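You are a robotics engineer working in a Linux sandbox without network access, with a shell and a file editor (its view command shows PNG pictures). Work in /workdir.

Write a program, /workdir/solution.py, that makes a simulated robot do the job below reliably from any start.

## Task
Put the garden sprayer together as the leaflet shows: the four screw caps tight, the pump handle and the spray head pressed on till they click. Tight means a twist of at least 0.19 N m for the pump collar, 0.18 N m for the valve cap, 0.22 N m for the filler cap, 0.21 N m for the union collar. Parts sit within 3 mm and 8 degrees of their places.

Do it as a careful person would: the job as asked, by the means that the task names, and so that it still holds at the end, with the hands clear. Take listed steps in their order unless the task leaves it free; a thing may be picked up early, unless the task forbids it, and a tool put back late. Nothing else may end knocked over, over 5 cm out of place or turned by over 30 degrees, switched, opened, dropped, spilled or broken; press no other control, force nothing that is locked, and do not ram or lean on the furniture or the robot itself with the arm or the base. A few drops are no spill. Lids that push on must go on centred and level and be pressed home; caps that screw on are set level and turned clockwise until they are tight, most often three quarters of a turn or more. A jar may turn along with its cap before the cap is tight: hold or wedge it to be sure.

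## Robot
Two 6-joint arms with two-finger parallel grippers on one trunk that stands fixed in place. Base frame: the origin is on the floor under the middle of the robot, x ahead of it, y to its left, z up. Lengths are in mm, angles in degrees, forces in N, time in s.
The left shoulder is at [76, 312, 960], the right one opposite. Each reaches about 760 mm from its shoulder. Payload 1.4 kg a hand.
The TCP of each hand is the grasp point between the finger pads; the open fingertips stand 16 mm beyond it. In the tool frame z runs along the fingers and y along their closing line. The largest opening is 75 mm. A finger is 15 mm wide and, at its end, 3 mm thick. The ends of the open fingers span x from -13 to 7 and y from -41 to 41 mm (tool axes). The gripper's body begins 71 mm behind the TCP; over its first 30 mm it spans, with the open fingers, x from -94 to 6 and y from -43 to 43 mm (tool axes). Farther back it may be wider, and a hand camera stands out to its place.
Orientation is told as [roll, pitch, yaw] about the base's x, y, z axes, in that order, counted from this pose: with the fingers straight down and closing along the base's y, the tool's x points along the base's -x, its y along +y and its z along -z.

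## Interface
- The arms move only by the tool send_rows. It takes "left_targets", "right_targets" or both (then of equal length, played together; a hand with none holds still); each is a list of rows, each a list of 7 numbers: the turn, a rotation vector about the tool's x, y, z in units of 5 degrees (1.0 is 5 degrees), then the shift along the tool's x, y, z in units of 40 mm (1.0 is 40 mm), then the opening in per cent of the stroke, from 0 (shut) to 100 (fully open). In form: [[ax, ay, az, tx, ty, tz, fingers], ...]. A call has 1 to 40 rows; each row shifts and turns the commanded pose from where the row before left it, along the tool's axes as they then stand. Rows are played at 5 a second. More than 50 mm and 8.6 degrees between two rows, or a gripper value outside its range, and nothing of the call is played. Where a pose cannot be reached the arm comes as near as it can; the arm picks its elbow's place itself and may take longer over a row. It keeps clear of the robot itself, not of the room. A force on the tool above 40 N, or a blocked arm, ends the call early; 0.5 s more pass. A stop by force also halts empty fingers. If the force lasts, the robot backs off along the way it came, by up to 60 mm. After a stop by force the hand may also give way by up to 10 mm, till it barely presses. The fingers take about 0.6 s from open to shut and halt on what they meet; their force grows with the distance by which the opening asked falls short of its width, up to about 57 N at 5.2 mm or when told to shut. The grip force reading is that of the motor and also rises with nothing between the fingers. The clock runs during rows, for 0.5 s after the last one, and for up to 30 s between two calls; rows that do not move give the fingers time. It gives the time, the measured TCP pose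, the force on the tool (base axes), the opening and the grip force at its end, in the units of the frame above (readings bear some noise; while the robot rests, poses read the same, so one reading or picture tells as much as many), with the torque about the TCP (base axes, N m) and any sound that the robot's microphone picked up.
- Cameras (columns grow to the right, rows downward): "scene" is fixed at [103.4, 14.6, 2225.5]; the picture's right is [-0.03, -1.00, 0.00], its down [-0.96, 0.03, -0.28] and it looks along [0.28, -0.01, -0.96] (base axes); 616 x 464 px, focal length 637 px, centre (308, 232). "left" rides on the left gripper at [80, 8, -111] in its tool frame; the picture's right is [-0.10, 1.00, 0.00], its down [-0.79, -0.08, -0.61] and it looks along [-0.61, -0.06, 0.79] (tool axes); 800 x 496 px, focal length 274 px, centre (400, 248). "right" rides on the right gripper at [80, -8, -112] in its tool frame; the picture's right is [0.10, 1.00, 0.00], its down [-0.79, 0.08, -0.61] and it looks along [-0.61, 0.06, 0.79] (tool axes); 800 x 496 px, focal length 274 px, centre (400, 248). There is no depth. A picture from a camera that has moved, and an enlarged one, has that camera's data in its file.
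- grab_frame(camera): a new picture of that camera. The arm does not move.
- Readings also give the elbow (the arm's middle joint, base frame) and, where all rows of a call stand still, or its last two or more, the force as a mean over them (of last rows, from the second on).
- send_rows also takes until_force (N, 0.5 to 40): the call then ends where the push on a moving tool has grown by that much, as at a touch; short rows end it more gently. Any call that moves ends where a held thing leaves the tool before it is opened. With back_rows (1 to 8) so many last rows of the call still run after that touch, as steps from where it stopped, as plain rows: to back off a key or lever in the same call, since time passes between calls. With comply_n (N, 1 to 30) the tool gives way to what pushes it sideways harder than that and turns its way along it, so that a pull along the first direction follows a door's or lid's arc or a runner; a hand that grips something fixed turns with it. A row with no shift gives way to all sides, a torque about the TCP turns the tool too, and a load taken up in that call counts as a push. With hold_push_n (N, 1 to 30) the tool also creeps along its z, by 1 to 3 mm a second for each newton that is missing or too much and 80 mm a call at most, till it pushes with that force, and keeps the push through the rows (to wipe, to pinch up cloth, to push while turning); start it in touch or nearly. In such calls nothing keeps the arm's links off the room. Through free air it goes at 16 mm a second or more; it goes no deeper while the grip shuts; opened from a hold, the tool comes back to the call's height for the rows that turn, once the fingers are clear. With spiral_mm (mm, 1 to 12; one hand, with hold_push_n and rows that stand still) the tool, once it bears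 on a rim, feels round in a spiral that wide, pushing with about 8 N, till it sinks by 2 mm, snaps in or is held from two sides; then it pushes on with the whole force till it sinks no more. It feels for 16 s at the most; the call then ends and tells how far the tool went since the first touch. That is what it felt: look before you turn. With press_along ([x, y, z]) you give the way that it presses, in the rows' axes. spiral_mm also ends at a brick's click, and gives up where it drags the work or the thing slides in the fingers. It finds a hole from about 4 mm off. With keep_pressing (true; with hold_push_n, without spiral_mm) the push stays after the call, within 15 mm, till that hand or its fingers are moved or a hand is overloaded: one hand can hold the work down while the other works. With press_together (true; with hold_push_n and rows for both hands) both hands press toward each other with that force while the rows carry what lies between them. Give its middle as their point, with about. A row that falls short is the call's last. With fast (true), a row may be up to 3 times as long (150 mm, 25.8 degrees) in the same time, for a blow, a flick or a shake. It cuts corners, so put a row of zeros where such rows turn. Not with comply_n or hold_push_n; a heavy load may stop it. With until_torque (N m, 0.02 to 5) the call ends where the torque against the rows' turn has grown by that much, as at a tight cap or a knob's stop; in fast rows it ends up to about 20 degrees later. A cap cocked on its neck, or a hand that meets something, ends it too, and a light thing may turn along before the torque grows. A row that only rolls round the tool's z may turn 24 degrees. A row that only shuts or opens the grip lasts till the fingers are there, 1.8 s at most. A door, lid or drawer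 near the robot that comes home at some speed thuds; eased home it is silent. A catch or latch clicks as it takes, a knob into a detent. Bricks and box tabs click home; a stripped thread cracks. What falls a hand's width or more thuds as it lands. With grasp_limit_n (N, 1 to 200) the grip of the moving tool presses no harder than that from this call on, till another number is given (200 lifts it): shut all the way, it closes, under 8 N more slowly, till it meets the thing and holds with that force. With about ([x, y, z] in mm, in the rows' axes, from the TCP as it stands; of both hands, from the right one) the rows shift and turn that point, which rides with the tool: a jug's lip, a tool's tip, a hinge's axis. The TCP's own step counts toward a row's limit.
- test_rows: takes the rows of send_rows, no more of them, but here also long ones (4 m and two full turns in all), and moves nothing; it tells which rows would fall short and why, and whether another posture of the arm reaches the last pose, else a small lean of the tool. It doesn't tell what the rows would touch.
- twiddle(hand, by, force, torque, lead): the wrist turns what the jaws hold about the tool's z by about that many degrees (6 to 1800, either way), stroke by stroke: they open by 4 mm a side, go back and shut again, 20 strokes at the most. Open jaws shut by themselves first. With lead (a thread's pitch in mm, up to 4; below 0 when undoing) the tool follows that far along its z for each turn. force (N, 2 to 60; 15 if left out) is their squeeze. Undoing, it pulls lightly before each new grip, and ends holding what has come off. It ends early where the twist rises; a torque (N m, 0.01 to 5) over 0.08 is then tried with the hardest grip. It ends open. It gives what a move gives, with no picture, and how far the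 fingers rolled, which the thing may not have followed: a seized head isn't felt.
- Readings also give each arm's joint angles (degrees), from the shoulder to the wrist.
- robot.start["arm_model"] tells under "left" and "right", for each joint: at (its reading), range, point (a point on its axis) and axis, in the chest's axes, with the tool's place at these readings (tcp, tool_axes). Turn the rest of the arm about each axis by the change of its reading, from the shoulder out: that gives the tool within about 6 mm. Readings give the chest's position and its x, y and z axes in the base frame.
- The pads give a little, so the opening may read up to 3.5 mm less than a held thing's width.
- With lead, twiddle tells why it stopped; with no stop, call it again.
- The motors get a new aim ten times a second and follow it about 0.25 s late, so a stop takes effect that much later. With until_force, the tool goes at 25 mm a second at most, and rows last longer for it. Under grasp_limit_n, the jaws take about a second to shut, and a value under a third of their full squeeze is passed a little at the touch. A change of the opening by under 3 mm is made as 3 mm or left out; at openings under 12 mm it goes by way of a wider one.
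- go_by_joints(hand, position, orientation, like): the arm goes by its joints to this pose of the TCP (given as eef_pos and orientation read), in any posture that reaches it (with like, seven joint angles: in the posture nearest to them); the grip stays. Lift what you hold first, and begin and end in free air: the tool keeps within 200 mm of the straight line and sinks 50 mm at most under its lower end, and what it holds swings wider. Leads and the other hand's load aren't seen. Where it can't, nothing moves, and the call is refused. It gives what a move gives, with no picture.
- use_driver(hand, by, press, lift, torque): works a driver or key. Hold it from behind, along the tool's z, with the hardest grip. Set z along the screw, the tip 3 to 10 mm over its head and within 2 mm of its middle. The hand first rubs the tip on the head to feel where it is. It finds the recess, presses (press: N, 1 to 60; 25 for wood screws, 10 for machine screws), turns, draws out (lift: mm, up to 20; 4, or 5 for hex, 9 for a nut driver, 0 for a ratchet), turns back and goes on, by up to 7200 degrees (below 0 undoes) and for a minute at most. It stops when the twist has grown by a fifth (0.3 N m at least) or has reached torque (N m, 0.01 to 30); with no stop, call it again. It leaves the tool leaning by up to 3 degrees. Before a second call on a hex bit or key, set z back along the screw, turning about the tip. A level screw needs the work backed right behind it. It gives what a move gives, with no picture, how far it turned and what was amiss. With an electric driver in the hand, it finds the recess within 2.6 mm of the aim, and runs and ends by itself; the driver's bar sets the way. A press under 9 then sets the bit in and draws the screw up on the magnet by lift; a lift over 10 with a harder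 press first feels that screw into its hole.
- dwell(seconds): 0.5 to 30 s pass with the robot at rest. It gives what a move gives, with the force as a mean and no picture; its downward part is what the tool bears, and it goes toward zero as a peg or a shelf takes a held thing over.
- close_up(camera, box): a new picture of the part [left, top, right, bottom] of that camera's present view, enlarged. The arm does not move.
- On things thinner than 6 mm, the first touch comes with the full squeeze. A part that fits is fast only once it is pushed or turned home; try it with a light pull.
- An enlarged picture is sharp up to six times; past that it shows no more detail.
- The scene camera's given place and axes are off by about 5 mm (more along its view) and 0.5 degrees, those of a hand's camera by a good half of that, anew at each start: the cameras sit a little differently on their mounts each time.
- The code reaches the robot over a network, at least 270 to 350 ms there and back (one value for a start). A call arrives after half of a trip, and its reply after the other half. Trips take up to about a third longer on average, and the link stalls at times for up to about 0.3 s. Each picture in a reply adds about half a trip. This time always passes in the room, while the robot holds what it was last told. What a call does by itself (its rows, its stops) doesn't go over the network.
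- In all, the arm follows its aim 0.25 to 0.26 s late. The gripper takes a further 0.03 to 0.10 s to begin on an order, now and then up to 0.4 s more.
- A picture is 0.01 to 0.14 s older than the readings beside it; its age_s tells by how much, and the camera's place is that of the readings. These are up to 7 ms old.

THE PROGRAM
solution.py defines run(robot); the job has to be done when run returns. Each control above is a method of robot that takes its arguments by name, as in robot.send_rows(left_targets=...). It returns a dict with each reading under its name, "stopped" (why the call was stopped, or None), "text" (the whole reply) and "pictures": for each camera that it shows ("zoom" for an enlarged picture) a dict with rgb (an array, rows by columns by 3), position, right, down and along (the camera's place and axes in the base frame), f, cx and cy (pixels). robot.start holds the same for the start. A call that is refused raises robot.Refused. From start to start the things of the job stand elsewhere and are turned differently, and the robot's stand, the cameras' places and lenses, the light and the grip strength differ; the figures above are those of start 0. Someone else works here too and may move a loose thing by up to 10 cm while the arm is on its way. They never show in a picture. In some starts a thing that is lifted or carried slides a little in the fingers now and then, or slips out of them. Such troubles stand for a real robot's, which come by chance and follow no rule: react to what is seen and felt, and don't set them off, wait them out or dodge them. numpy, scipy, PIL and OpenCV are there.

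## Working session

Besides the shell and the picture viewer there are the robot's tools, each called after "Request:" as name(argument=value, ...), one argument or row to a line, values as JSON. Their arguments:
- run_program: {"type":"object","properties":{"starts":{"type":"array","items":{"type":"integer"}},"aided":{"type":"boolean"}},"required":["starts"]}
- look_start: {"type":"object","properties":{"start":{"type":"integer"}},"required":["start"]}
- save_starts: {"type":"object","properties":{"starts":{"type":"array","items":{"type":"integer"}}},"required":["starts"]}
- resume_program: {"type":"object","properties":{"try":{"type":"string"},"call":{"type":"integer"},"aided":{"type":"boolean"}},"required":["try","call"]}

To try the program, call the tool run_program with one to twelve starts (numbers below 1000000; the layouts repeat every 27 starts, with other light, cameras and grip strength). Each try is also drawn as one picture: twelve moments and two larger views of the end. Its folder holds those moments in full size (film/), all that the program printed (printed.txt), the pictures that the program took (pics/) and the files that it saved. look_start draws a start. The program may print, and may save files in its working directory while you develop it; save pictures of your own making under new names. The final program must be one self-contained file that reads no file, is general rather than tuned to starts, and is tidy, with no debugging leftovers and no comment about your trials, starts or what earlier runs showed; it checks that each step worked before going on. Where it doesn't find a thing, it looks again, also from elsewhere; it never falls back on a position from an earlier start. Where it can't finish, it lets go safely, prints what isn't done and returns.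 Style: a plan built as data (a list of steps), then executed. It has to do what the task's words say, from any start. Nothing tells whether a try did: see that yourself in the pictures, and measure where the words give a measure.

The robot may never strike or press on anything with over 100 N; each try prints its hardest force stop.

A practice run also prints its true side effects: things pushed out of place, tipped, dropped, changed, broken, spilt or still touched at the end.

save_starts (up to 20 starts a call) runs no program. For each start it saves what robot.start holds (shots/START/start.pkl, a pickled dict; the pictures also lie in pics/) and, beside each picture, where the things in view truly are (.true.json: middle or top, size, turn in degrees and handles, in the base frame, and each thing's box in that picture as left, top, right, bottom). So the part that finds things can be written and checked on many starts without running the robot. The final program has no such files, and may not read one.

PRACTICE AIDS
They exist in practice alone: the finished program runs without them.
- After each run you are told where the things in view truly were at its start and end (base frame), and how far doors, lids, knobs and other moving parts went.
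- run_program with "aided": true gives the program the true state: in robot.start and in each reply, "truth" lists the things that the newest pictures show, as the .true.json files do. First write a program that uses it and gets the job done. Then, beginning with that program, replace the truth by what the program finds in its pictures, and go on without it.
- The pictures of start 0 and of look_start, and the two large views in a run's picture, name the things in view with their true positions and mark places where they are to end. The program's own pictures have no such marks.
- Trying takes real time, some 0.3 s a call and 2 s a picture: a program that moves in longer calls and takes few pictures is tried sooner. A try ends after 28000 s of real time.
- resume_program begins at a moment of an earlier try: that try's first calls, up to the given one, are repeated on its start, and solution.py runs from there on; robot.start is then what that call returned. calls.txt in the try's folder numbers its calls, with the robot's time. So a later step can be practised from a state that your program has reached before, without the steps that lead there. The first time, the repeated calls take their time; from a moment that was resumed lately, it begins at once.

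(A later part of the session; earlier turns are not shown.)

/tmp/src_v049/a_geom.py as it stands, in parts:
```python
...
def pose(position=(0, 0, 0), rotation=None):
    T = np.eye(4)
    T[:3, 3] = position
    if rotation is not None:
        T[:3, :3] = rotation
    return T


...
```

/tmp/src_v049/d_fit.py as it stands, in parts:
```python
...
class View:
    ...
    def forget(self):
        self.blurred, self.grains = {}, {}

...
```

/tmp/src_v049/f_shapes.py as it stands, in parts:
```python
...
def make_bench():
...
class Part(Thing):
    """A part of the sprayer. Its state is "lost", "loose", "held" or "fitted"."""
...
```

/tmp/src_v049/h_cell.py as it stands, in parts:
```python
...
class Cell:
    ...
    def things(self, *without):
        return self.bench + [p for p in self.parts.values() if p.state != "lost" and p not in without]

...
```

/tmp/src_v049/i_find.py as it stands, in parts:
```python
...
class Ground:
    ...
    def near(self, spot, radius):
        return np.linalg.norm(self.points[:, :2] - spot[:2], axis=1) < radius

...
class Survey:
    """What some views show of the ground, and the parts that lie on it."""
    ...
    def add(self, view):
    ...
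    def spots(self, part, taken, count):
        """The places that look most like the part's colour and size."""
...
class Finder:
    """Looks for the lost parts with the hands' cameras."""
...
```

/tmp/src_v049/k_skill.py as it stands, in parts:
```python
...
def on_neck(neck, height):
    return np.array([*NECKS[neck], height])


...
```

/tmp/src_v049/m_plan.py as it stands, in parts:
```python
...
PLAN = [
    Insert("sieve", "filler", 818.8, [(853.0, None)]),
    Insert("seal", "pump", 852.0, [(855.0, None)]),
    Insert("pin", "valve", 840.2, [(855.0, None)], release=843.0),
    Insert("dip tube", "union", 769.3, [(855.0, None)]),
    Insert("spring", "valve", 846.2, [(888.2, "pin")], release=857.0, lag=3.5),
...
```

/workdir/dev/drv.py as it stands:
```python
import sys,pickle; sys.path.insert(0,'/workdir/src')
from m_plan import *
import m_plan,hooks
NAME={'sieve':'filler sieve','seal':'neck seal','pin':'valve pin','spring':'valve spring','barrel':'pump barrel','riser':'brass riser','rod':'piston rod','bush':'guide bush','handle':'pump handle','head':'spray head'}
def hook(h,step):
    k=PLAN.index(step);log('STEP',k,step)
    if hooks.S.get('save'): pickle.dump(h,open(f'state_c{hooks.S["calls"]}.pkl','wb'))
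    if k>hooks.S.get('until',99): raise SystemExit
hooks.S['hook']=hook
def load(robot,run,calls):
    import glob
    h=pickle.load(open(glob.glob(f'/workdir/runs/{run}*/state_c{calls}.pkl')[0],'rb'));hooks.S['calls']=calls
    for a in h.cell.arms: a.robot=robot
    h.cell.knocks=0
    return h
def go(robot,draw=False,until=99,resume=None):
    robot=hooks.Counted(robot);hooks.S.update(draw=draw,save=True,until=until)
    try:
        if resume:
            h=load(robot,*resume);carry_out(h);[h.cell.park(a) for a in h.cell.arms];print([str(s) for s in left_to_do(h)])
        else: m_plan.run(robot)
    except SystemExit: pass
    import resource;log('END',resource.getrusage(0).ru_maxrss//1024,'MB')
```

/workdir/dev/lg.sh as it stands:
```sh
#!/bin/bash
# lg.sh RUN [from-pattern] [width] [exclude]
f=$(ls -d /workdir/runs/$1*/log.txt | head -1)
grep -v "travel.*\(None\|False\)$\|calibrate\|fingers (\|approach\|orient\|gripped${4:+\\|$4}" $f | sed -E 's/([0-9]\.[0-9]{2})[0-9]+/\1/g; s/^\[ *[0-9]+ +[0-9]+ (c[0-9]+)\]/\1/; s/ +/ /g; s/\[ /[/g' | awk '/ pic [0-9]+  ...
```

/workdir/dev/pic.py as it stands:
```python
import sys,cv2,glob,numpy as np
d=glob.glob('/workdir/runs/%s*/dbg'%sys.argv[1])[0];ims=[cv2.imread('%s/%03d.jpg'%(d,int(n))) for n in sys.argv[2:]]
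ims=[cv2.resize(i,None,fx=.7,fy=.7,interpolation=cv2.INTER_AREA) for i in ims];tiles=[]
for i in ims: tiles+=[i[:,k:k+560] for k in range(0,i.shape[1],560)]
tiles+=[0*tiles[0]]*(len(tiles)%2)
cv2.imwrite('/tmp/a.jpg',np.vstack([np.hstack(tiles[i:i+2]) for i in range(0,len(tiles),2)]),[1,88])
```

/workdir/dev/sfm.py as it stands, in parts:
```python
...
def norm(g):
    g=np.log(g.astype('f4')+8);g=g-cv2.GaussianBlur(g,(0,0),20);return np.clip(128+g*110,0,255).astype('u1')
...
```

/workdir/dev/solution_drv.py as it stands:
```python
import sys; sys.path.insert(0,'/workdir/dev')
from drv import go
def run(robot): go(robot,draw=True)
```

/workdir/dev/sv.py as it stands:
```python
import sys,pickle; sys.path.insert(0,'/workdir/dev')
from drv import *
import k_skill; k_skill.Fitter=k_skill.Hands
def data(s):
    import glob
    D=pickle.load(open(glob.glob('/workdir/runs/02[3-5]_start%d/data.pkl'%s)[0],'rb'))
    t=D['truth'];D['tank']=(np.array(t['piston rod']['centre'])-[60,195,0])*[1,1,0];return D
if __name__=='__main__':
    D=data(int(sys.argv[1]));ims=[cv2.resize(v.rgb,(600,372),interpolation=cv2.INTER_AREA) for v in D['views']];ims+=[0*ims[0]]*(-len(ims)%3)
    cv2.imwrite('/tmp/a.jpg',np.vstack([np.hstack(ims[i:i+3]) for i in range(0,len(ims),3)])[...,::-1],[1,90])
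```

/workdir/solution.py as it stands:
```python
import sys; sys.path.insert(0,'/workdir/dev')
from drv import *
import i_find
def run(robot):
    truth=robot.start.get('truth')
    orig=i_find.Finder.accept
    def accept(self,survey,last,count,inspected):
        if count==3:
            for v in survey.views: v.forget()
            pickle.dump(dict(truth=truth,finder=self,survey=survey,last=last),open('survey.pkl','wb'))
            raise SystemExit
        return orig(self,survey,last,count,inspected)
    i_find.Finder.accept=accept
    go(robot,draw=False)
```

Request:
run_program(
  starts=[214,190,191,184,206,207,198,178,192,212],
  aided=true,
)

```text
start 214: the program ran to its end; ended at 123 s after 50 calls; force stops 0; side effects: none; picture: runs/050_start214/film.png
truly, at the start (base frame, mm): neck seal middle [408.0, -62.0, 768.0], turned -143.0 degrees; pump barrel middle [686.0, 133.0, 808.0], turned 2.0 degrees; piston rod middle [610.0, 62.0, 832.0], turned -90.0 degrees; guide bush middle [543.0, 83.0, 770.0], turned -93.0 degrees; valve pin middle [572.0, 171.0, 786.0], turned 25.0 degrees; valve spring middle [354.0, -12.0, 772.0], turned 93.0 degrees; filler sieve middle [459.0, -275.0, 783.0], turned 54.0 degrees; dip tube middle [610.0, -323.0, 811.0], turned -90.0 degrees; brass riser middle [342.0, -231.0, 793.0], turned 78.0 degrees; pump collar middle [371.0, 158.0, 783.0], turned -80.0 degrees; pump handle middle [517.0, 169.0, 777.0], turned -156.0 degrees; valve cap middle [454.0, 122.0, 775.0], turned 105.0 degrees; filler cap middle [369.0, -166.0, 774.0], turned -46.0 degrees; union collar middle [441.0, -408.0, 778.0], turned -72.0 degrees; spray head middle [534.0, -421.0, 773.0], turned -68.0 degrees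; sprayer tank middle [550.0, -133.0, 809.0], turned -90.0 degrees
truly, at the end (base frame, mm): neck seal middle [408.0, -62.0, 768.0], turned -143.0 degrees; pump barrel middle [686.0, 133.0, 808.0], turned 2.0 degrees; piston rod middle [610.0, 62.0, 832.0], turned -90.0 degrees; guide bush middle [543.0, 83.0, 770.0], turned -93.0 degrees; valve pin middle [572.0, 171.0, 786.0], turned 25.0 degrees; valve spring middle [354.0, -12.0, 772.0], turned 93.0 degrees; filler sieve middle [459.0, -275.0, 783.0], turned 54.0 degrees; dip tube middle [610.0, -323.0, 811.0], turned -90.0 degrees; brass riser middle [342.0, -231.0, 793.0], turned 78.0 degrees; pump collar middle [371.0, 158.0, 783.0], turned -80.0 degrees; pump handle middle [517.0, 169.0, 777.0], turned -156.0 degrees; valve cap middle [454.0, 122.0, 775.0], turned 105.0 degrees; filler cap middle [369.0, -166.0, 774.0], turned -46.0 degrees; union collar middle [441.0, -408.0, 778.0], turned -72.0 degrees; spray head middle [534.0, -421.0, 773.0], turned -68.0 degrees; sprayer tank middle [550.0, -133.0, 809.0], turned -90.0 degrees

start 190: the program ran to its end; ended at 113 s after 47 calls; force stops 0; side effects: none; picture: runs/050_start190/film.png
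truly, at the start (base frame, mm): neck seal middle [385.0, 146.0, 768.0], turned -55.0 degrees; pump barrel middle [391.0, 236.0, 808.0], turned -132.0 degrees; piston rod middle [560.0, 112.0, 832.0], turned -90.0 degrees; guide bush middle [302.0, 177.0, 770.0], turned -165.0 degrees; valve pin middle [396.0, 27.0, 786.0], turned 38.0 degrees; valve spring middle [505.0, 235.0, 772.0], turned 137.0 degrees; filler sieve middle [505.0, -301.0, 783.0], turned -11.0 degrees; dip tube middle [560.0, -273.0, 811.0], turned -90.0 degrees; brass riser middle [642.0, -378.0, 793.0], turned -169.0 degrees; pump collar middle [475.0, 182.0, 783.0], turned -90.0 degrees; pump handle middle [628.0, 178.0, 777.0], turned -149.0 degrees; valve cap middle [301.0, 27.0, 775.0], turned -166.0 degrees; filler cap middle [291.0, -227.0, 774.0], turned 26.0 degrees; union collar middle [287.0, -156.0, 778.0], turned -159.0 degrees; spray head middle [404.0, -268.0, 773.0], turned 92.0 degrees; sprayer tank middle [500.0, -83.0, 809.0], turned -90.0 degrees
truly, at the end (base frame, mm): neck seal middle [385.0, 146.0, 768.0], turned -55.0 degrees; pump barrel middle [391.0, 236.0, 808.0], turned -132.0 degrees; piston rod middle [560.0, 112.0, 832.0], turned -90.0 degrees; guide bush middle [302.0, 177.0, 770.0], turned -165.0 degrees; valve pin middle [396.0, 27.0, 786.0], turned 38.0 degrees; valve spring middle [505.0, 235.0, 772.0], turned 137.0 degrees; filler sieve middle [505.0, -301.0, 783.0], turned -11.0 degrees; dip tube middle [560.0, -273.0, 811.0], turned -90.0 degrees; brass riser middle [642.0, -378.0, 793.0], turned -169.0 degrees; pump collar middle [475.0, 182.0, 783.0], turned -90.0 degrees; pump handle middle [628.0, 178.0, 777.0], turned -149.0 degrees; valve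 cap middle [301.0, 27.0, 775.0], turned -166.0 degrees; filler cap middle [291.0, -227.0, 774.0], turned 26.0 degrees; union collar middle [287.0, -156.0, 778.0], turned -159.0 degrees; spray head middle [404.0, -268.0, 773.0], turned 92.0 degrees; sprayer tank middle [500.0, -83.0, 809.0], turned -90.0 degrees

start 191: the program ran to its end; ended at 121 s after 48 calls; force stops 0; side effects: none; picture: runs/050_start191/film.png
truly, at the start (base frame, mm): neck seal middle [390.0, 118.0, 768.0], turned -114.0 degrees; pump barrel middle [722.0, 182.0, 808.0], turned -117.0 degrees; piston rod middle [660.0, 62.0, 832.0], turned -90.0 degrees; guide bush middle [519.0, 36.0, 770.0], turned 161.0 degrees; valve pin middle [448.0, 127.0, 786.0], turned -22.0 degrees; valve spring middle [408.0, 25.0, 772.0], turned 131.0 degrees; filler sieve middle [409.0, -188.0, 783.0], turned 19.0 degrees; dip tube middle [660.0, -323.0, 811.0], turned -90.0 degrees; brass riser middle [480.0, -118.0, 793.0], turned -87.0 degrees; pump collar middle [575.0, 132.0, 783.0], turned -90.0 degrees; pump handle middle [477.0, 184.0, 777.0], turned 94.0 degrees; valve cap middle [464.0, 35.0, 775.0], turned 100.0 degrees; filler cap middle [467.0, -249.0, 774.0], turned 2.0 degrees; union collar middle [497.0, -348.0, 778.0], turned 42.0 degrees; spray head middle [396.0, -311.0, 773.0], turned 68.0 degrees; sprayer tank middle [600.0, -133.0, 809.0], turned -90.0 degrees
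truly, at the end (base frame, mm): neck seal middle [390.0, 118.0, 768.0], turned -114.0 degrees; pump barrel middle [722.0, 182.0, 808.0], turned -117.0 degrees; piston rod middle [660.0, 62.0, 832.0], turned -90.0 degrees; guide bush middle [519.0, 36.0, 770.0], turned 161.0 degrees; valve pin middle [448.0, 127.0, 786.0], turned -22.0 degrees; valve spring middle [408.0, 25.0, 772.0], turned 131.0 degrees; filler sieve middle [409.0, -188.0, 783.0], turned 19.0 degrees; dip tube middle [660.0, -323.0, 811.0], turned -90.0 degrees; brass riser middle [480.0, -118.0, 793.0], turned -87.0 degrees; pump collar middle [575.0, 132.0, 783.0], turned -90.0 degrees; pump handle middle [477.0, 184.0, 777.0], turned 94.0 degrees; valve cap middle [464.0, 35.0, 775.0], turned 100.0 degrees; filler cap middle [467.0, -249.0, 774.0], turned 2.0 degrees; union collar middle [497.0, -348.0, 778.0], turned 42.0 degrees; spray head middle [396.0, -311.0, 773.0], turned 68.0 degrees; sprayer tank middle [600.0, -133.0, 809.0], turned -90.0 degrees

start 184: the program ran to its end; ended at 123 s after 52 calls; force stops 0; side effects: none; picture: runs/050_start184/film.png
truly, at the start (base frame, mm): neck seal middle [379.0, 147.0, 768.0], turned 159.0 degrees; pump barrel middle [709.0, 133.0, 808.0], turned -55.0 degrees; piston rod middle [610.0, 62.0, 832.0], turned -90.0 degrees; guide bush middle [557.0, 22.0, 770.0], turned 134.0 degrees; valve pin middle [479.0, 71.0, 786.0], turned 23.0 degrees; valve spring middle [327.0, 113.0, 760.0], turned -89.0 degrees; filler sieve middle [372.0, -401.0, 783.0], turned 146.0 degrees; dip tube middle [610.0, -323.0, 811.0], turned -90.0 degrees; brass riser middle [559.0, -287.0, 793.0], turned -33.0 degrees; pump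 collar middle [368.0, -94.0, 783.0], turned 66.0 degrees; pump handle middle [440.0, 132.0, 777.0], turned -90.0 degrees; valve cap middle [380.0, 36.0, 775.0], turned 33.0 degrees; filler cap middle [360.0, -214.0, 774.0], turned -144.0 degrees; union collar middle [451.0, -322.0, 778.0], turned -26.0 degrees; spray head middle [478.0, -387.0, 773.0], turned 16.0 degrees; sprayer tank middle [550.0, -133.0, 809.0], turned -90.0 degrees
truly, at the end (base frame, mm): neck seal middle [379.0, 147.0, 768.0], turned 159.0 degrees; pump barrel middle [709.0, 133.0, 808.0], turned -55.0 degrees; piston rod middle [610.0, 62.0, 832.0], turned -90.0 degrees; guide bush middle [557.0, 22.0, 770.0], turned 134.0 degrees; valve pin middle [479.0, 71.0, 786.0], turned 23.0 degrees; valve spring middle [327.0, 113.0, 760.0], turned -89.0 degrees; filler sieve middle [372.0, -401.0, 783.0], turned 146.0 degrees; dip tube middle [610.0, -323.0, 811.0], turned -90.0 degrees; brass riser middle [559.0, -287.0, 793.0], turned -33.0 degrees; pump collar middle [368.0, -94.0, 783.0], turned 66.0 degrees; pump handle middle [440.0, 132.0, 777.0], turned -90.0 degrees; valve cap middle [380.0, 36.0, 775.0], turned 33.0 degrees; filler cap middle [360.0, -214.0, 774.0], turned -144.0 degrees; union collar middle [451.0, -322.0, 778.0], turned -26.0 degrees; spray head middle [478.0, -387.0, 773.0], turned 16.0 degrees; sprayer tank middle [550.0, -133.0, 809.0], turned -90.0 degrees

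start 206: the program ran to its end; ended at 112 s after 47 calls; force stops 0; side effects: none; picture: runs/050_start206/film.png
truly, at the start (base frame, mm): neck seal middle [446.0, 72.0, 768.0], turned -153.0 degrees; pump barrel middle [587.0, 290.0, 770.0], turned 2.0 degrees; piston rod middle [560.0, 112.0, 832.0], turned -90.0 degrees; guide bush middle [331.0, 211.0, 770.0], turned -141.0 degrees; valve pin middle [393.0, 5.0, 786.0], turned 111.0 degrees; valve spring middle [278.0, -95.0, 760.0], turned -40.0 degrees; filler sieve middle [322.0, -88.0, 783.0], turned 67.0 degrees; dip tube middle [560.0, -273.0, 811.0], turned -90.0 degrees; brass riser middle [608.0, -388.0, 793.0], turned 176.0 degrees; pump collar middle [417.0, 250.0, 780.0], turned 33.0 degrees; pump handle middle [311.0, 147.0, 777.0], turned 82.0 degrees; valve cap middle [291.0, -16.0, 775.0], turned -17.0 degrees; filler cap middle [434.0, -311.0, 774.0], turned 101.0 degrees; union collar middle [301.0, -186.0, 778.0], turned -77.0 degrees; spray head middle [326.0, -336.0, 773.0], turned -46.0 degrees; sprayer tank middle [500.0, -83.0, 809.0], turned -90.0 degrees
truly, at the end (base frame, mm): neck seal middle [446.0, 72.0, 768.0], turned -153.0 degrees; pump barrel middle [587.0, 290.0, 770.0], turned 2.0 degrees; piston rod middle [560.0, 112.0, 832.0], turned -90.0 degrees; guide bush middle [331.0, 211.0, 770.0], turned -141.0 degrees; valve pin middle [393.0, 5.0, 786.0], turned 111.0 degrees; valve spring middle [278.0, -95.0, 760.0], turned -40.0 degrees; filler sieve middle [322.0, -88.0, 783.0], turned 67.0 degrees; dip tube middle [560.0, -273.0, 811.0], turned -90.0 degrees; brass riser middle [608.0, -388.0, 793.0], turned 176.0 degrees; pump collar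 middle [417.0, 250.0, 780.0], turned 33.0 degrees; pump handle middle [311.0, 147.0, 777.0], turned 82.0 degrees; valve cap middle [291.0, -16.0, 775.0], turned -17.0 degrees; filler cap middle [434.0, -311.0, 774.0], turned 101.0 degrees; union collar middle [301.0, -186.0, 778.0], turned -77.0 degrees; spray head middle [326.0, -336.0, 773.0], turned -46.0 degrees; leaflet middle [702.0, -83.0, 895.0], turned -90.0 degrees

start 207: the program ran to its end; ended at 118 s after 50 calls; force stops 0; side effects: none; picture: runs/050_start207/film.png
truly, at the start (base frame, mm): neck seal middle [392.0, 92.0, 768.0], turned -82.0 degrees; pump barrel middle [660.0, 282.0, 808.0], turned -90.0 degrees; piston rod middle [660.0, 212.0, 832.0], turned -90.0 degrees; guide bush middle [544.0, 163.0, 770.0], turned 146.0 degrees; valve pin middle [594.0, 153.0, 786.0], turned 107.0 degrees; valve spring middle [654.0, 344.0, 761.0], turned -65.0 degrees; filler sieve middle [395.0, -233.0, 783.0], turned 92.0 degrees; dip tube middle [660.0, -173.0, 811.0], turned -90.0 degrees; brass riser middle [494.0, -215.0, 793.0], turned -101.0 degrees; pump collar middle [527.0, 350.0, 780.0], turned 39.0 degrees; pump handle middle [393.0, 204.0, 777.0], turned 178.0 degrees; valve cap middle [439.0, 276.0, 775.0], turned -147.0 degrees; filler cap middle [415.0, -78.0, 774.0], turned -164.0 degrees; union collar middle [604.0, -160.0, 778.0], turned 54.0 degrees; spray head middle [559.0, -303.0, 768.0], turned -50.0 degrees; green tube middle [481.0, -584.0, 754.0]
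truly, at the end (base frame, mm): neck seal middle [392.0, 92.0, 768.0], turned -82.0 degrees; pump barrel middle [660.0, 282.0, 808.0], turned -90.0 degrees; piston rod middle [660.0, 212.0, 832.0], turned -90.0 degrees; guide bush middle [544.0, 163.0, 770.0], turned 146.0 degrees; valve pin middle [594.0, 153.0, 786.0], turned 107.0 degrees; valve spring middle [654.0, 344.0, 761.0], turned -65.0 degrees; filler sieve middle [395.0, -233.0, 783.0], turned 92.0 degrees; dip tube middle [660.0, -173.0, 811.0], turned -90.0 degrees; brass riser middle [494.0, -215.0, 793.0], turned -101.0 degrees; pump collar middle [527.0, 350.0, 780.0], turned 39.0 degrees; pump handle middle [393.0, 204.0, 777.0], turned 178.0 degrees; valve cap middle [439.0, 276.0, 775.0], turned -147.0 degrees; filler cap middle [415.0, -78.0, 774.0], turned -164.0 degrees; union collar middle [604.0, -160.0, 778.0], turned 54.0 degrees; spray head middle [559.0, -303.0, 768.0], turned -50.0 degrees; green tube middle [481.0, -584.0, 754.0]

start 198: the program ran to its end; ended at 96 s after 44 calls; force stops 0; side effects: none; picture: runs/050_start198/film.png
truly, at the start (base frame, mm): neck seal middle [627.0, 180.0, 768.0], turned 177.0 degrees; pump barrel middle [313.0, 177.0, 808.0], turned -165.0 degrees; piston rod middle [560.0, 62.0, 832.0], turned -90.0 degrees; guide bush middle [450.0, 13.0, 770.0], turned -34.0 degrees; valve pin middle [321.0, -72.0, 786.0], turned -87.0 degrees; valve spring middle [496.0, 11.0, 772.0], turned -16.0 degrees; filler sieve middle [350.0, -169.0, 783.0], turned -22.0 degrees; dip tube middle [560.0, -323.0, 811.0], turned -90.0 degrees; brass riser middle [493.0, -416.0, 793.0], turned 1.0 degrees; pump collar middle [475.0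, 132.0, 783.0], turned -90.0 degrees; pump handle middle [390.0, 132.0, 777.0], turned -90.0 degrees; valve cap middle [384.0, 21.0, 775.0], turned 105.0 degrees; filler cap middle [483.0, -283.0, 774.0], turned 23.0 degrees; union collar middle [346.0, -284.0, 778.0], turned 39.0 degrees; spray head middle [335.0, -391.0, 773.0], turned -39.0 degrees; sprayer tank middle [500.0, -133.0, 809.0], turned -90.0 degrees
truly, at the end (base frame, mm): neck seal middle [627.0, 180.0, 768.0], turned 177.0 degrees; pump barrel middle [313.0, 177.0, 808.0], turned -165.0 degrees; piston rod middle [560.0, 62.0, 832.0], turned -90.0 degrees; guide bush middle [450.0, 13.0, 770.0], turned -34.0 degrees; valve pin middle [321.0, -72.0, 786.0], turned -87.0 degrees; valve spring middle [496.0, 11.0, 772.0], turned -16.0 degrees; filler sieve middle [350.0, -169.0, 783.0], turned -22.0 degrees; dip tube middle [560.0, -323.0, 811.0], turned -90.0 degrees; brass riser middle [493.0, -416.0, 793.0], turned 1.0 degrees; pump collar middle [475.0, 132.0, 783.0], turned -90.0 degrees; pump handle middle [390.0, 132.0, 777.0], turned -90.0 degrees; valve cap middle [384.0, 21.0, 775.0], turned 105.0 degrees; filler cap middle [483.0, -283.0, 774.0], turned 23.0 degrees; union collar middle [346.0, -284.0, 778.0], turned 39.0 degrees; spray head middle [335.0, -391.0, 773.0], turned -39.0 degrees; leaflet middle [702.0, -133.0, 895.0], turned -90.0 degrees

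start 178: the program ran to its end; ended at 113 s after 46 calls; force stops 0; side effects: none; picture: runs/050_start178/film.png
truly, at the start (base frame, mm): neck seal middle [336.0, 146.0, 768.0], turned 125.0 degrees; pump barrel middle [614.0, 283.0, 808.0], turned 82.0 degrees; piston rod middle [610.0, 162.0, 832.0], turned -90.0 degrees; guide bush middle [548.0, 120.0, 770.0], turned 104.0 degrees; valve pin middle [355.0, 251.0, 786.0], turned -129.0 degrees; valve spring middle [472.0, 142.0, 772.0], turned -83.0 degrees; filler sieve middle [422.0, -201.0, 783.0], turned 148.0 degrees; dip tube middle [610.0, -223.0, 811.0], turned -90.0 degrees; brass riser middle [491.0, -343.0, 793.0], turned 29.0 degrees; pump collar middle [536.0, 243.0, 783.0], turned -110.0 degrees; pump handle middle [451.0, 270.0, 777.0], turned -129.0 degrees; valve cap middle [453.0, 103.0, 775.0], turned -173.0 degrees; filler cap middle [570.0, -274.0, 774.0], turned -94.0 degrees; union collar middle [432.0, -326.0, 778.0], turned -3.0 degrees; spray head middle [424.0, -19.0, 773.0], turned -79.0 degrees; sprayer tank middle [550.0, -33.0, 809.0], turned -90.0 degrees
truly, at the end (base frame, mm): neck seal middle [336.0, 146.0, 768.0], turned 125.0 degrees; pump barrel middle [614.0, 283.0, 808.0], turned 82.0 degrees; piston rod middle [610.0, 162.0, 832.0], turned -90.0 degrees; guide bush middle [548.0, 120.0, 770.0], turned 104.0 degrees; valve pin middle [355.0, 251.0, 786.0], turned -129.0 degrees; valve spring middle [472.0, 142.0, 772.0], turned -83.0 degrees; filler sieve middle [422.0, -201.0, 783.0], turned 148.0 degrees; dip tube middle [610.0, -223.0, 811.0], turned -90.0 degrees; brass riser middle [491.0, -343.0, 793.0], turned 29.0 degrees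; pump collar middle [536.0, 243.0, 783.0], turned -110.0 degrees; pump handle middle [451.0, 270.0, 777.0], turned -129.0 degrees; valve cap middle [453.0, 103.0, 775.0], turned -173.0 degrees; filler cap middle [570.0, -274.0, 774.0], turned -94.0 degrees; union collar middle [432.0, -326.0, 778.0], turned -3.0 degrees; spray head middle [424.0, -19.0, 773.0], turned -79.0 degrees; sprayer tank middle [550.0, -33.0, 809.0], turned -90.0 degrees

start 192: the program ran to its end; ended at 110 s after 44 calls; force stops 0; side effects: none; picture: runs/050_start192/film.png
truly, at the start (base frame, mm): neck seal middle [365.0, 197.0, 768.0], turned -90.0 degrees; pump barrel middle [300.0, 188.0, 808.0], turned 47.0 degrees; piston rod middle [510.0, 212.0, 832.0], turned -90.0 degrees; guide bush middle [450.0, 161.0, 770.0], turned -146.0 degrees; valve pin middle [362.0, 300.0, 786.0], turned -44.0 degrees; valve spring middle [281.0, 285.0, 772.0], turned 100.0 degrees; filler sieve middle [259.0, -26.0, 783.0], turned -126.0 degrees; dip tube middle [510.0, -173.0, 811.0], turned -90.0 degrees; brass riser middle [392.0, -125.0, 793.0], turned 52.0 degrees; pump collar middle [440.0, 314.0, 783.0], turned -94.0 degrees; pump handle middle [334.0, 70.0, 777.0], turned 39.0 degrees; valve cap middle [247.0, 62.0, 775.0], turned -150.0 degrees; filler cap middle [266.0, -234.0, 774.0], turned -43.0 degrees; union collar middle [502.0, -285.0, 778.0], turned 83.0 degrees; spray head middle [372.0, -279.0, 773.0], turned 106.0 degrees; sprayer tank middle [450.0, 17.0, 809.0], turned -90.0 degrees
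truly, at the end (base frame, mm): neck seal middle [365.0, 197.0, 768.0], turned -90.0 degrees; pump barrel middle [300.0, 188.0, 808.0], turned 47.0 degrees; piston rod middle [510.0, 212.0, 832.0], turned -90.0 degrees; guide bush middle [450.0, 161.0, 770.0], turned -146.0 degrees; valve pin middle [362.0, 300.0, 786.0], turned -44.0 degrees; valve spring middle [281.0, 285.0, 772.0], turned 100.0 degrees; filler sieve middle [259.0, -26.0, 783.0], turned -126.0 degrees; dip tube middle [510.0, -173.0, 811.0], turned -90.0 degrees; brass riser middle [392.0, -125.0, 793.0], turned 52.0 degrees; pump collar middle [440.0, 314.0, 783.0], turned -94.0 degrees; pump handle middle [334.0, 70.0, 777.0], turned 39.0 degrees; valve cap middle [247.0, 62.0, 775.0], turned -150.0 degrees; filler cap middle [266.0, -234.0, 774.0], turned -43.0 degrees; union collar middle [502.0, -285.0, 778.0], turned 83.0 degrees; spray head middle [372.0, -279.0, 773.0], turned 106.0 degrees; sprayer tank middle [450.0, 17.0, 809.0], turned -90.0 degrees

start 212: the program ran to its end; ended at 113 s after 52 calls; force stops 0; side effects: none; picture: runs/050_start212/film.png
truly, at the start (base frame, mm): neck seal middle [289.0, 202.0, 768.0], turned -76.0 degrees; pump barrel middle [608.0, 298.0, 808.0], turned 22.0 degrees; piston rod middle [560.0, 212.0, 832.0], turned -90.0 degrees; guide bush middle [531.0, 158.0, 770.0], turned 175.0 degrees; valve pin middle [390.0, 248.0, 786.0], turned 153.0 degrees; valve spring middle [278.0, 97.0, 760.0], turned -167.0 degrees; filler sieve middle [306.0, -103.0, 783.0], turned 4.0 degrees; dip tube middle [560.0, -173.0, 811.0], turned -90.0 degrees; brass riser middle [555.0, -360.0, 758.0], turned 153.0 degrees; pump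 collar middle [477.0, 321.0, 783.0], turned -19.0 degrees; pump handle middle [341.0, 280.0, 777.0], turned 99.0 degrees; valve cap middle [386.0, 58.0, 775.0], turned -115.0 degrees; filler cap middle [424.0, -297.0, 774.0], turned -19.0 degrees; union collar middle [401.0, -238.0, 778.0], turned -177.0 degrees; spray head middle [613.0, -324.0, 767.0], turned -23.0 degrees; sprayer tank middle [500.0, 17.0, 809.0], turned -90.0 degrees
truly, at the end (base frame, mm): neck seal middle [289.0, 202.0, 768.0], turned -76.0 degrees; pump barrel middle [608.0, 298.0, 808.0], turned 22.0 degrees; piston rod middle [560.0, 212.0, 832.0], turned -90.0 degrees; guide bush middle [531.0, 158.0, 770.0], turned 175.0 degrees; valve pin middle [390.0, 248.0, 786.0], turned 153.0 degrees; valve spring middle [278.0, 97.0, 760.0], turned -167.0 degrees; filler sieve middle [306.0, -103.0, 783.0], turned 4.0 degrees; dip tube middle [560.0, -173.0, 811.0], turned -90.0 degrees; brass riser middle [555.0, -360.0, 758.0], turned 153.0 degrees; pump collar middle [477.0, 321.0, 783.0], turned -19.0 degrees; pump handle middle [341.0, 280.0, 777.0], turned 99.0 degrees; valve cap middle [386.0, 58.0, 775.0], turned -115.0 degrees; filler cap middle [424.0, -297.0, 774.0], turned -19.0 degrees; union collar middle [401.0, -238.0, 778.0], turned -177.0 degrees; spray head middle [613.0, -324.0, 767.0], turned -23.0 degrees; sprayer tank middle [500.0, 17.0, 809.0], turned -90.0 degrees
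```

```bash
cd /workdir; cp dev/solution_drv.py solution.py; rm -rf runs/050_*/pics; ls -la runs/050_start214/; cat > dev/f5.py <<'E'
import sys,pickle,glob,time,os; sys.path.insert(0,'/workdir/dev')
from drv import *
def data(s):
    D=pickle.load(open(glob.glob('/workdir/runs/05*_start%d/survey.pkl'%s)[0],'rb'))
    t=D['truth'];t={x['name']:x for x in t} if isinstance(t,list) else t;D['truth']=t
    D['tank']=(np.array(t['piston rod']['centre'])-[60,195,0])*[1,1,0];return D
def tp(D,n):
    t=D['truth'][NAME.get(n,n)];return np.array(t['centre'])-D['tank'],t['tilt']
def fresh(D):
    c=D['finder'].cell;c.parts={n:Part(n) for n in OUTLINES};c.bench=make_bench()
    for st in PLAN:
        if isinstance(st,Insert): c.parts[st.part].home=pose(on_neck(st.neck,st.seat))
    F=Finder(c);sv=Survey(F.ground,c.things())
    for v in D['survey'].views: v.forget();v.heed=1.0;sv.add(v)
    return c,F,sv
if __name__=='__main__':
    os.chdir('/tmp')
    ims=[]
    for s in map(int,sys.argv[1].split(',')):
        D=data(s);c,F,sv=fresh(D);p=c.parts['seal'];g=F.ground
        ce=tp(D,'seal')[0]
        taken=~g.open
        for n in('handle','filler cap'): taken=taken|g.near(tp(D,n)[0],29)
        sp=sv.spots(p,taken,8)
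        print(s,ce.round(),[tuple(x[:2].round()) for x in sp],[i for i,x in enumerate(sp) if np.linalg.norm((x-ce)[:2])<25])
        im=(sv.tints['black']/(sv.cover+.3)).reshape(g.shape);im2=np.minimum(sv.cover/3,1).reshape(g.shape)
        a=cv2.cvtColor((np.clip(np.hstack([im[::-1,::-1],im2[::-1,::-1]]),0,1)*255).astype('u1'),8);a=cv2.resize(a,None,fx=2,fy=2,interpolation=0)
        cv2.circle(a,(int((480-ce[1])/1.5),int((240-ce[0])/1.5)),20,(0,0,255),1);ims.append(a)
    cv2.imwrite('/tmp/a.jpg',np.vstack(ims[:3]))
E
python dev/f5.py 214,190,191,184,206,207,198,178,192,212
```

```text
total 29304
drwxr-xr-x   3 agent agent     4096 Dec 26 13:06 .
drwxr-xr-x 123 agent agent     4096 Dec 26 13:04 ..
-rw-r--r--   1 agent agent      999 Jan  1  1970 calls.txt
drwxr-xr-x   2 agent agent     4096 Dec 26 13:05 film
-rw-r--r--   1 agent agent  1462302 Jan  1  1970 film.png
-rw-r--r--   1 agent agent     4189 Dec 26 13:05 log.txt
-rw-r--r--   1 agent agent        0 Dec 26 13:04 printed.txt
-rw-r--r--   1 agent agent      519 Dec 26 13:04 solution.py
-rw-r--r--   1 agent agent 28510030 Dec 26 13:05 survey.pkl
214 [-142.   71.  768.] [(-227.0, -78.0), (-0.0, 1.0), (-20.0, -126.0), (53.0, 266.0), (92.0, 66.0), (-142.0, 74.0), (-138.0, 67.0), (4.0, -124.0)] [5, 6]
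190 [-115.  229.  768.] [(-116.0, 227.0), (-0.0, 1.0), (92.0, 59.0), (-228.0, 210.0), (55.0, 266.0), (-116.0, 231.0), (-51.0, -112.0), (94.0, 29.0)] [0, 5]
191 [-210.  251.  768.] [(-161.0, 335.0), (-146.0, 350.0), (-221.0, 278.0), (-209.0, 250.0), (0.0, 1.0), (43.0, -115.0), (-137.0, 405.0), (-75.0, 329.0)] [3]
184 [-171.  280.  768.] [(-0.0, -128.0), (-42.0, -119.0), (0.0, 1.0), (-30.0, 74.0), (-169.0, 278.0), (-237.0, 318.0), (-233.0, -120.0), (-170.0, 280.0)] [4, 7]
206 [-54. 155. 768.] [(-54.0, 156.0), (0.0, 2.0), (-54.0, 153.0), (-222.0, 255.0), (-29.0, 77.0), (71.0, 395.0), (-185.0, 270.0), (-208.0, 323.0)] [0, 2]
207 [-208.   75.  768.] [(-229.0, 220.0), (-0.0, 0.0), (-207.0, 72.0), (-210.0, 83.0), (-51.0, -333.0), (-229.0, 287.0), (-227.0, 227.0), (99.0, 73.0)] [2, 3]
198 [127. 313. 768.] [(-1.0, 1.0), (-46.0, -117.0), (127.0, 312.0), (-231.0, 349.0), (-193.0, 327.0), (128.0, 312.0), (12.0, -129.0), (137.0, 329.0)] [2, 5, 7]
178 [-214.  179.  768.] [(-207.0, 180.0), (-0.0, 1.0), (-207.0, 183.0), (-60.0, 324.0), (-76.0, 341.0), (-29.0, 76.0), (97.0, -1.0), (55.0, 265.0)] [0, 2]
192 [-85. 180. 768.] [(-84.0, 192.0), (-86.0, 177.0), (0.0, 1.0), (-200.0, -208.0), (-239.0, -344.0), (-228.0, 48.0), (-224.0, 222.0), (-233.0, -311.0)] [0, 1]
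212 [-211.  185.  768.] [(0.0, -0.0), (-209.0, 182.0), (66.0, -333.0), (-44.0, -115.0), (89.0, -68.0), (54.0, 267.0), (-213.0, 195.0), (94.0, -51.0)] [1, 6]
```

View /tmp/a.jpg

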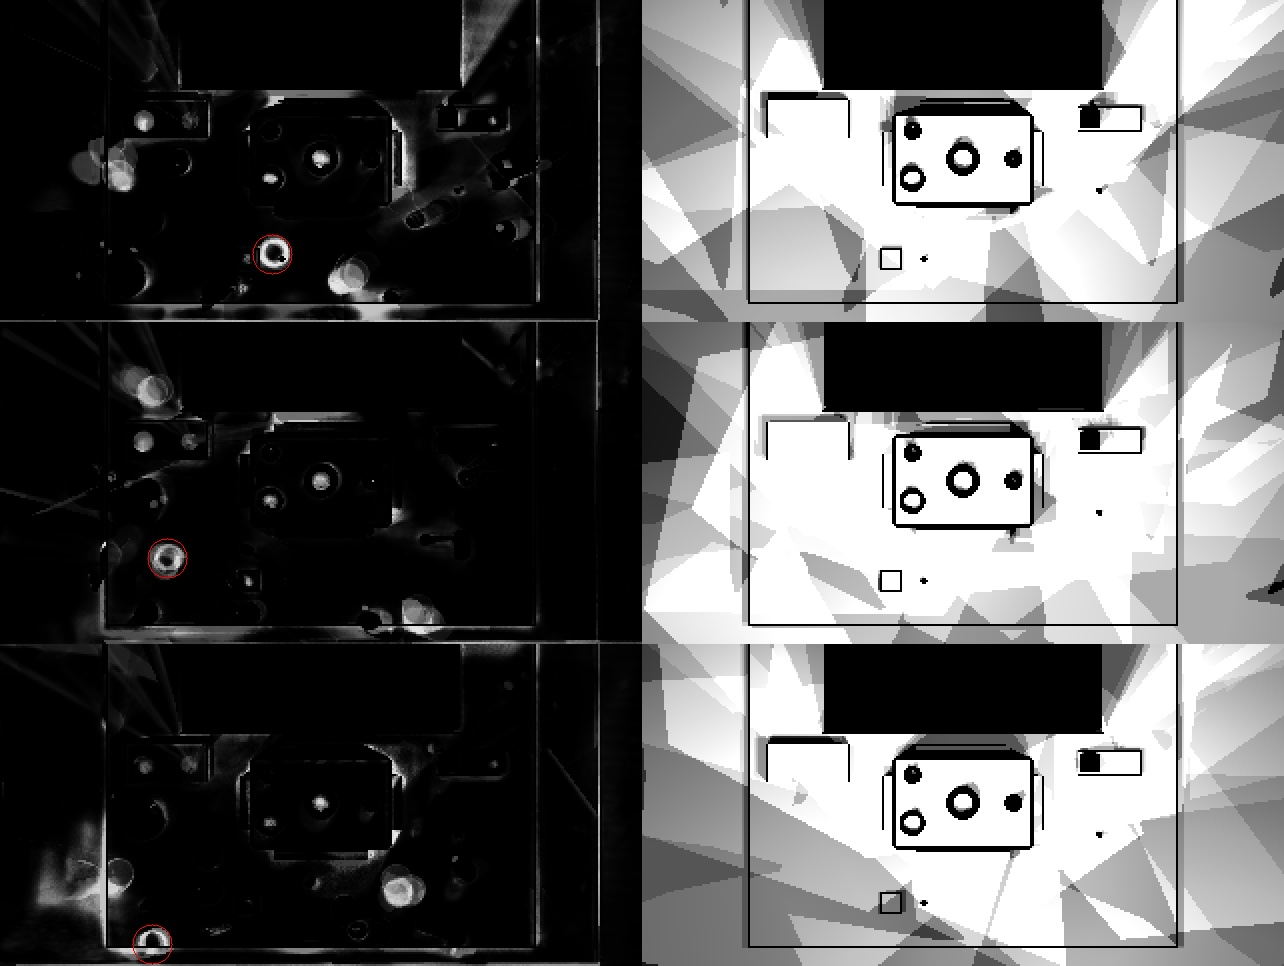

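```bash
cd /workdir; ls runs/02[3-5]_start*/data.pkl | wc -l; cat > dev/f6.py <<'E'
from f5 import *
import sv as SV
def kernels(part,g,w):
    span=np.arange(-int((part.size+15)/3),int((part.size+15)/3)+1)*3.
    R=np.hypot(*np.meshgrid(span,span))
    for rest in part.rests:
        radii=np.linalg.norm(((part.skin-part.middle)@rest.T)[:,:2],axis=1)
        inside=np.exp(-0.5*((R[...,None]-radii[::3])/2.5)**2).sum(-1)/np.maximum(R,4)
        around=np.abs(R-radii.max()-11)<4
        yield (inside/inside.sum()-w*around/around.sum()).astype('f4')
def spots(sv,part,taken,count,w):
    g=sv.ground
    signs=sv.tints[COLOURS[part.name]]/(sv.cover+0.3)*~taken
    grid=signs.reshape(g.shape).astype('f4')
    left=np.max([cv2.filter2D(grid,-1,k).ravel() for k in kernels(part,g,w)],0)*g.open;sp=[]
    least=max(0.3*left.max(),0.02)
    while len(sp)<count and left.max()>least:
        spot=g.points[np.argmax(left)].copy()
        for _ in range(3):
            cells=g.near(spot,part.size+5);spot[:2]=np.average(g.points[cells,:2],0,signs[cells]**2+1e-9)
        left[g.near(g.points[np.argmax(left)],1.2*part.size+8)]=0
        sp.append(spot)
    return sp
os.chdir('/tmp');tab={}
sets=[(data,s) for s in (214,190,191,184,206,207,198,178,192,212)]+[(SV.data,int(f.split('start')[1].split('/')[0])) for f in glob.glob('/workdir/runs/02[3-5]_start*/data.pkl')]
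for fn,s in sets:
    D=fn(s)
    if 'finder' not in D:
        D['finder']=D['f'];D['survey']=type('x',(),dict(views=D['views']))
    c,F,sv=fresh(D);g=F.ground
    for n,p in c.parts.items():
        ce=tp(D,n)[0];taken=~g.open
        for m,q in c.parts.items():
            if m!=n and (n in('seal','spring','barrel','pin','riser') or COLOURS[m]==COLOURS[n]): taken=taken|g.near(tp(D,m)[0],q.radius+7)
        for key,sp in [('old',sv.spots(p,taken,8))]+[(w,spots(sv,p,taken,8,w)) for w in (0,.5,1)]:
            r=[i for i,x in enumerate(sp) if np.linalg.norm((x-ce)[:2])<25]
            tab.setdefault((n,key),[]).append(str(r[0]) if r else 'x')
for (n,key),v in tab.items():
    if set(v)!={'0'}: print('%-13s %-4s'%(n,key),''.join(v))
E
cd dev; time python f6.py
```

```text
12
sieve         0.5  0000000000000000010000
sieve         1    0000000000000000010000
seal          old  5034022001000000000002
seal          0    0000010000000000000000
seal          0.5  0000010000000000000000
pin           old  0010000010001010101010
pin           0    0000000000001000001010
pin           0.5  0000000000000000001010
dip tube      old  xxxxxxxxxxxxxxxxxxxxxx
dip tube      0    xxxxxxxxxxxxxxxxxxxxxx
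dip tube      0.5  xxxxxxxxxxxxxxxxxxxxxx
dip tube      1    xxxxxxxxxxxxxxxxxxxxxx
spring        old  0100000020001000000101
spring        0    0100000020001000000101
spring        0.5  01000000x0000000000200
spring        1    00000000x0000100000200
barrel        old  10xx00xxxx000x0x1xxxxx
barrel        0    00xx00xxxx000x0x0xxxxx
barrel        0.5  00xx00xxxx000x0x0xxxxx
barrel        1    00xx00xxxx001x0x0xxxxx
riser         old  0100000100000000000000
riser         0    0100100100011000000000
riser         0.5  0100100100011000000000
riser         1    0100100100011001000001
rod           old  xxxxxxxxxxxxxxxxxx6xxx
rod           0    xxxxxxxxxxxxxxxxxx3xxx
rod           0.5  xxxxxxxxxxxxxxxxxx1xxx
rod           1    xxxxxxxxxxxxxxxxxx2xxx
filler cap    old  0000010000000000000000
filler cap    0    1000010000000000000000
filler cap    0.5  0000010000000000000000
valve cap     old  0000000000000000000010
valve cap     0    0000000000000000000010
valve cap     0.5  0000000000000000000010
valve cap     1    0000000000000000000010
handle        old  1000000000000000000000
handle        0    1000000000000000000000
handle        0.5  1000000000000000000000
head          old  000000000000000000x00x
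head          0    000000000000000000x00x
head          0.5  000000000000000000x00x
head          1    000000000000000000x00x
real	1m48.733s
user	2m19.059s
sys	0m1.089s
```

```bash
cd /workdir; dev/lg.sh 049_start202 'STEP 3' 130 'orient|approach' | head -70
```

```text
c164 STEP 3 fit the dip tube
c164 dip tube right (1.0, 11, 42, 99.0, 8, 9.5) 0.59 60 [7.99 40.71 69.09 29.64 0.16 -1.98]
c168 look dip tube (0.93, 81) [1.14 1.17 -0.06] 0.34 nudge (2.80, 0.41) #52
c170 look dip tube (0.93, 87) [0.1 0.08 0.08] 0.35 nudge (2.17, 0.32) #53
c171 at grasp [-0.25 -0.38 0.15 0.07 0.18 -0.03]
c174 TEXT heard: thud | stopped in row 8 (right hand): the held thing left the tool; the commanded pose is now the measured one
c175 TROUBLE fit the dip tube : the dip tube has slipped out of the fingers
c177 STEP 3 fit the dip tube #55
c179 inspect dip tube [33. -108. 800.]
c185 finding dip tube [59.88 -190.57 807.44] 1.64 [-7.47 -0.36 0.48 23.84] True #57
c185 sweep [87. -36. 762.] 0.48
c188 sweep [0. -216. 762.] 0.32 #58
c191 sweep [-42. -147. 762.] 0.22 #59
c194 sweep [87. -33. 762.] 0.15 #60
c197 sweep [93. -180. 762.] 0.12 #61
c200 finding dip tube [189.39 304.8 785.43] 97.03 [1.22 0.48 0.43 0. ] False #62
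c200 inspect dip tube [128.29 -431.44 765. ]
c207 finding dip tube [66.3 -426.39 751.93] 86.1 [-0.11 -0.26 0.08 37.32] True #64
c207 inspect dip tube [26.97 -399. 765. ]
c213 finding dip tube [-44.01 -400.87 797.66] 174.95 [-0.55 -0.49 0.11 46.94] True #66
c213 inspect dip tube [7.74 -27.63 852.2 ]
c219 finding dip tube [6.5 -27.54 887.75] 176.95 [-4.29 -0.32 0.34 67.25] True #68
c219 sweep [-243. -327. 750.] 1.23
c222 sweep [-243. 327. 750.] 1.20 #69
c225 sweep [102. 357. 750.] 1.03 #70
c228 sweep [-6. 282. 762.] 0.52 #71
c231 sweep [-243. -189. 750.] 0.43 #72
c232 travel right 1 8 [73.67 17.64] out of reach
c234 travel right 1 5 [73.4 17.31] out of reach
c236 travel right 1 5 [73.3 17.31] out of reach
c236 scan the right arm doesn't get where it should
c241 sweep [144. 228. 762.] 0.34 #73
c244 sweep [-39. -150. 762.] 0.24 #74
c247 sweep [-243. 369. 750.] 0.19 #75
c251 sweep [96. 9. 762.] 0.17 #76
c254 sweep [-15. 291. 762.] 0.16 #77
c257 finding dip tube [-189.84 -425.53 752.22] 81.59 [-0.2 -0.16 0.21 49.21] False #78
c257 inspect dip tube [-199.82 -434.26 765. ]
c263 finding dip tube [-191.56 -410.56 750.19] 89.85 [-0.74 -0.15 0.21 76.77] True #80
c263 inspect dip tube [-229.19 331.31 765. ]
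c267 travel left 2 20 [18.02 0.94] out of reach #81
c268 resync refused it found no way there; nothing moved
c269 travel left 1 3 [18.43 0.76] out of reach
c270 resync refused it found no way there; nothing moved
c271 travel left 1 3 [18.43 0.76] out of reach
c271 scan the left arm doesn't get where it should
c272 resync refused it found no way there; nothing moved
c277 finding dip tube [59.52 -190.8 809.5 ] 1.17 [-6.66 -0.37 0.35 32.84] True #82
c277 inspect dip tube [162.45 -213.71 777. ]
c283 finding dip tube [154.93 -206.33 768.06] 89.81 [3.86 0.05 0.56 35.06] True #84
c283 sweep [237. 480. 750.] 1.08
c287 sweep [-9. 288. 762.] 0.86 #85
c290 sweep [-141. -249. 762.] 0.49 #86
c293 sweep [-39. -150. 762.] 0.48 #87
c296 sweep [90. 0. 762.] 0.48 #88
c299 sweep [111. 264. 762.] 0.45 #89
c302 sweep [-15. 291. 762.] 0.33 #90
c305 sweep [-156. 45. 762.] 0.28 #91
c308 sweep [-186. 219. 762.] 0.27 #92
c311 sweep [-93. 297. 762.] 0.25 #93
c314 finding dip tube [154.93 -206.33 768.06] 89.81 [3.86 0.05 0.56 35.06] True #94
c314 inspect dip tube [28.04 -103.44 852.2 ]
c320 finding dip tube [59.74 -190.79 809.17] 1.45 [-5.75 -0.39 0.34 42. ] True #96
c320 inspect dip tube [-20.69 58.44 852.2 ]
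c326 finding dip tube [31.76 -106.28 973.39] 6.1 [-0.3 -0.27 0.33 0. ] True #98
c326 inspect dip tube [-241.59 436.74 765. ]
c332 finding dip tube [31.76 -106.28 973.39] 6.1 [-0.3 -0.27 0.33 0. ] True #100
c334 inspect dip tube [33. -108. 800.]
c340 finding dip tube [60.94 -186.83 812.85] 4.83 [-3.89 -0.34 0.36 31.21] True #102
c340 sweep [81. -33. 785.] 0.51
```

```bash
cd /workdir; python dev/pic.py 049_start202 55 56 57 97; grep -c . runs/049_start202/log.txt; tail -3 runs/049_start202/log.txt | cut -c1-200
```

```text
631
[ 912 152 c470] travel left 1 15 [1.64 0.82] False
[ 915 152 c471] travel right 1 14 [1.59 0.56] False
[ 915 152 c471] END 218 MB
```

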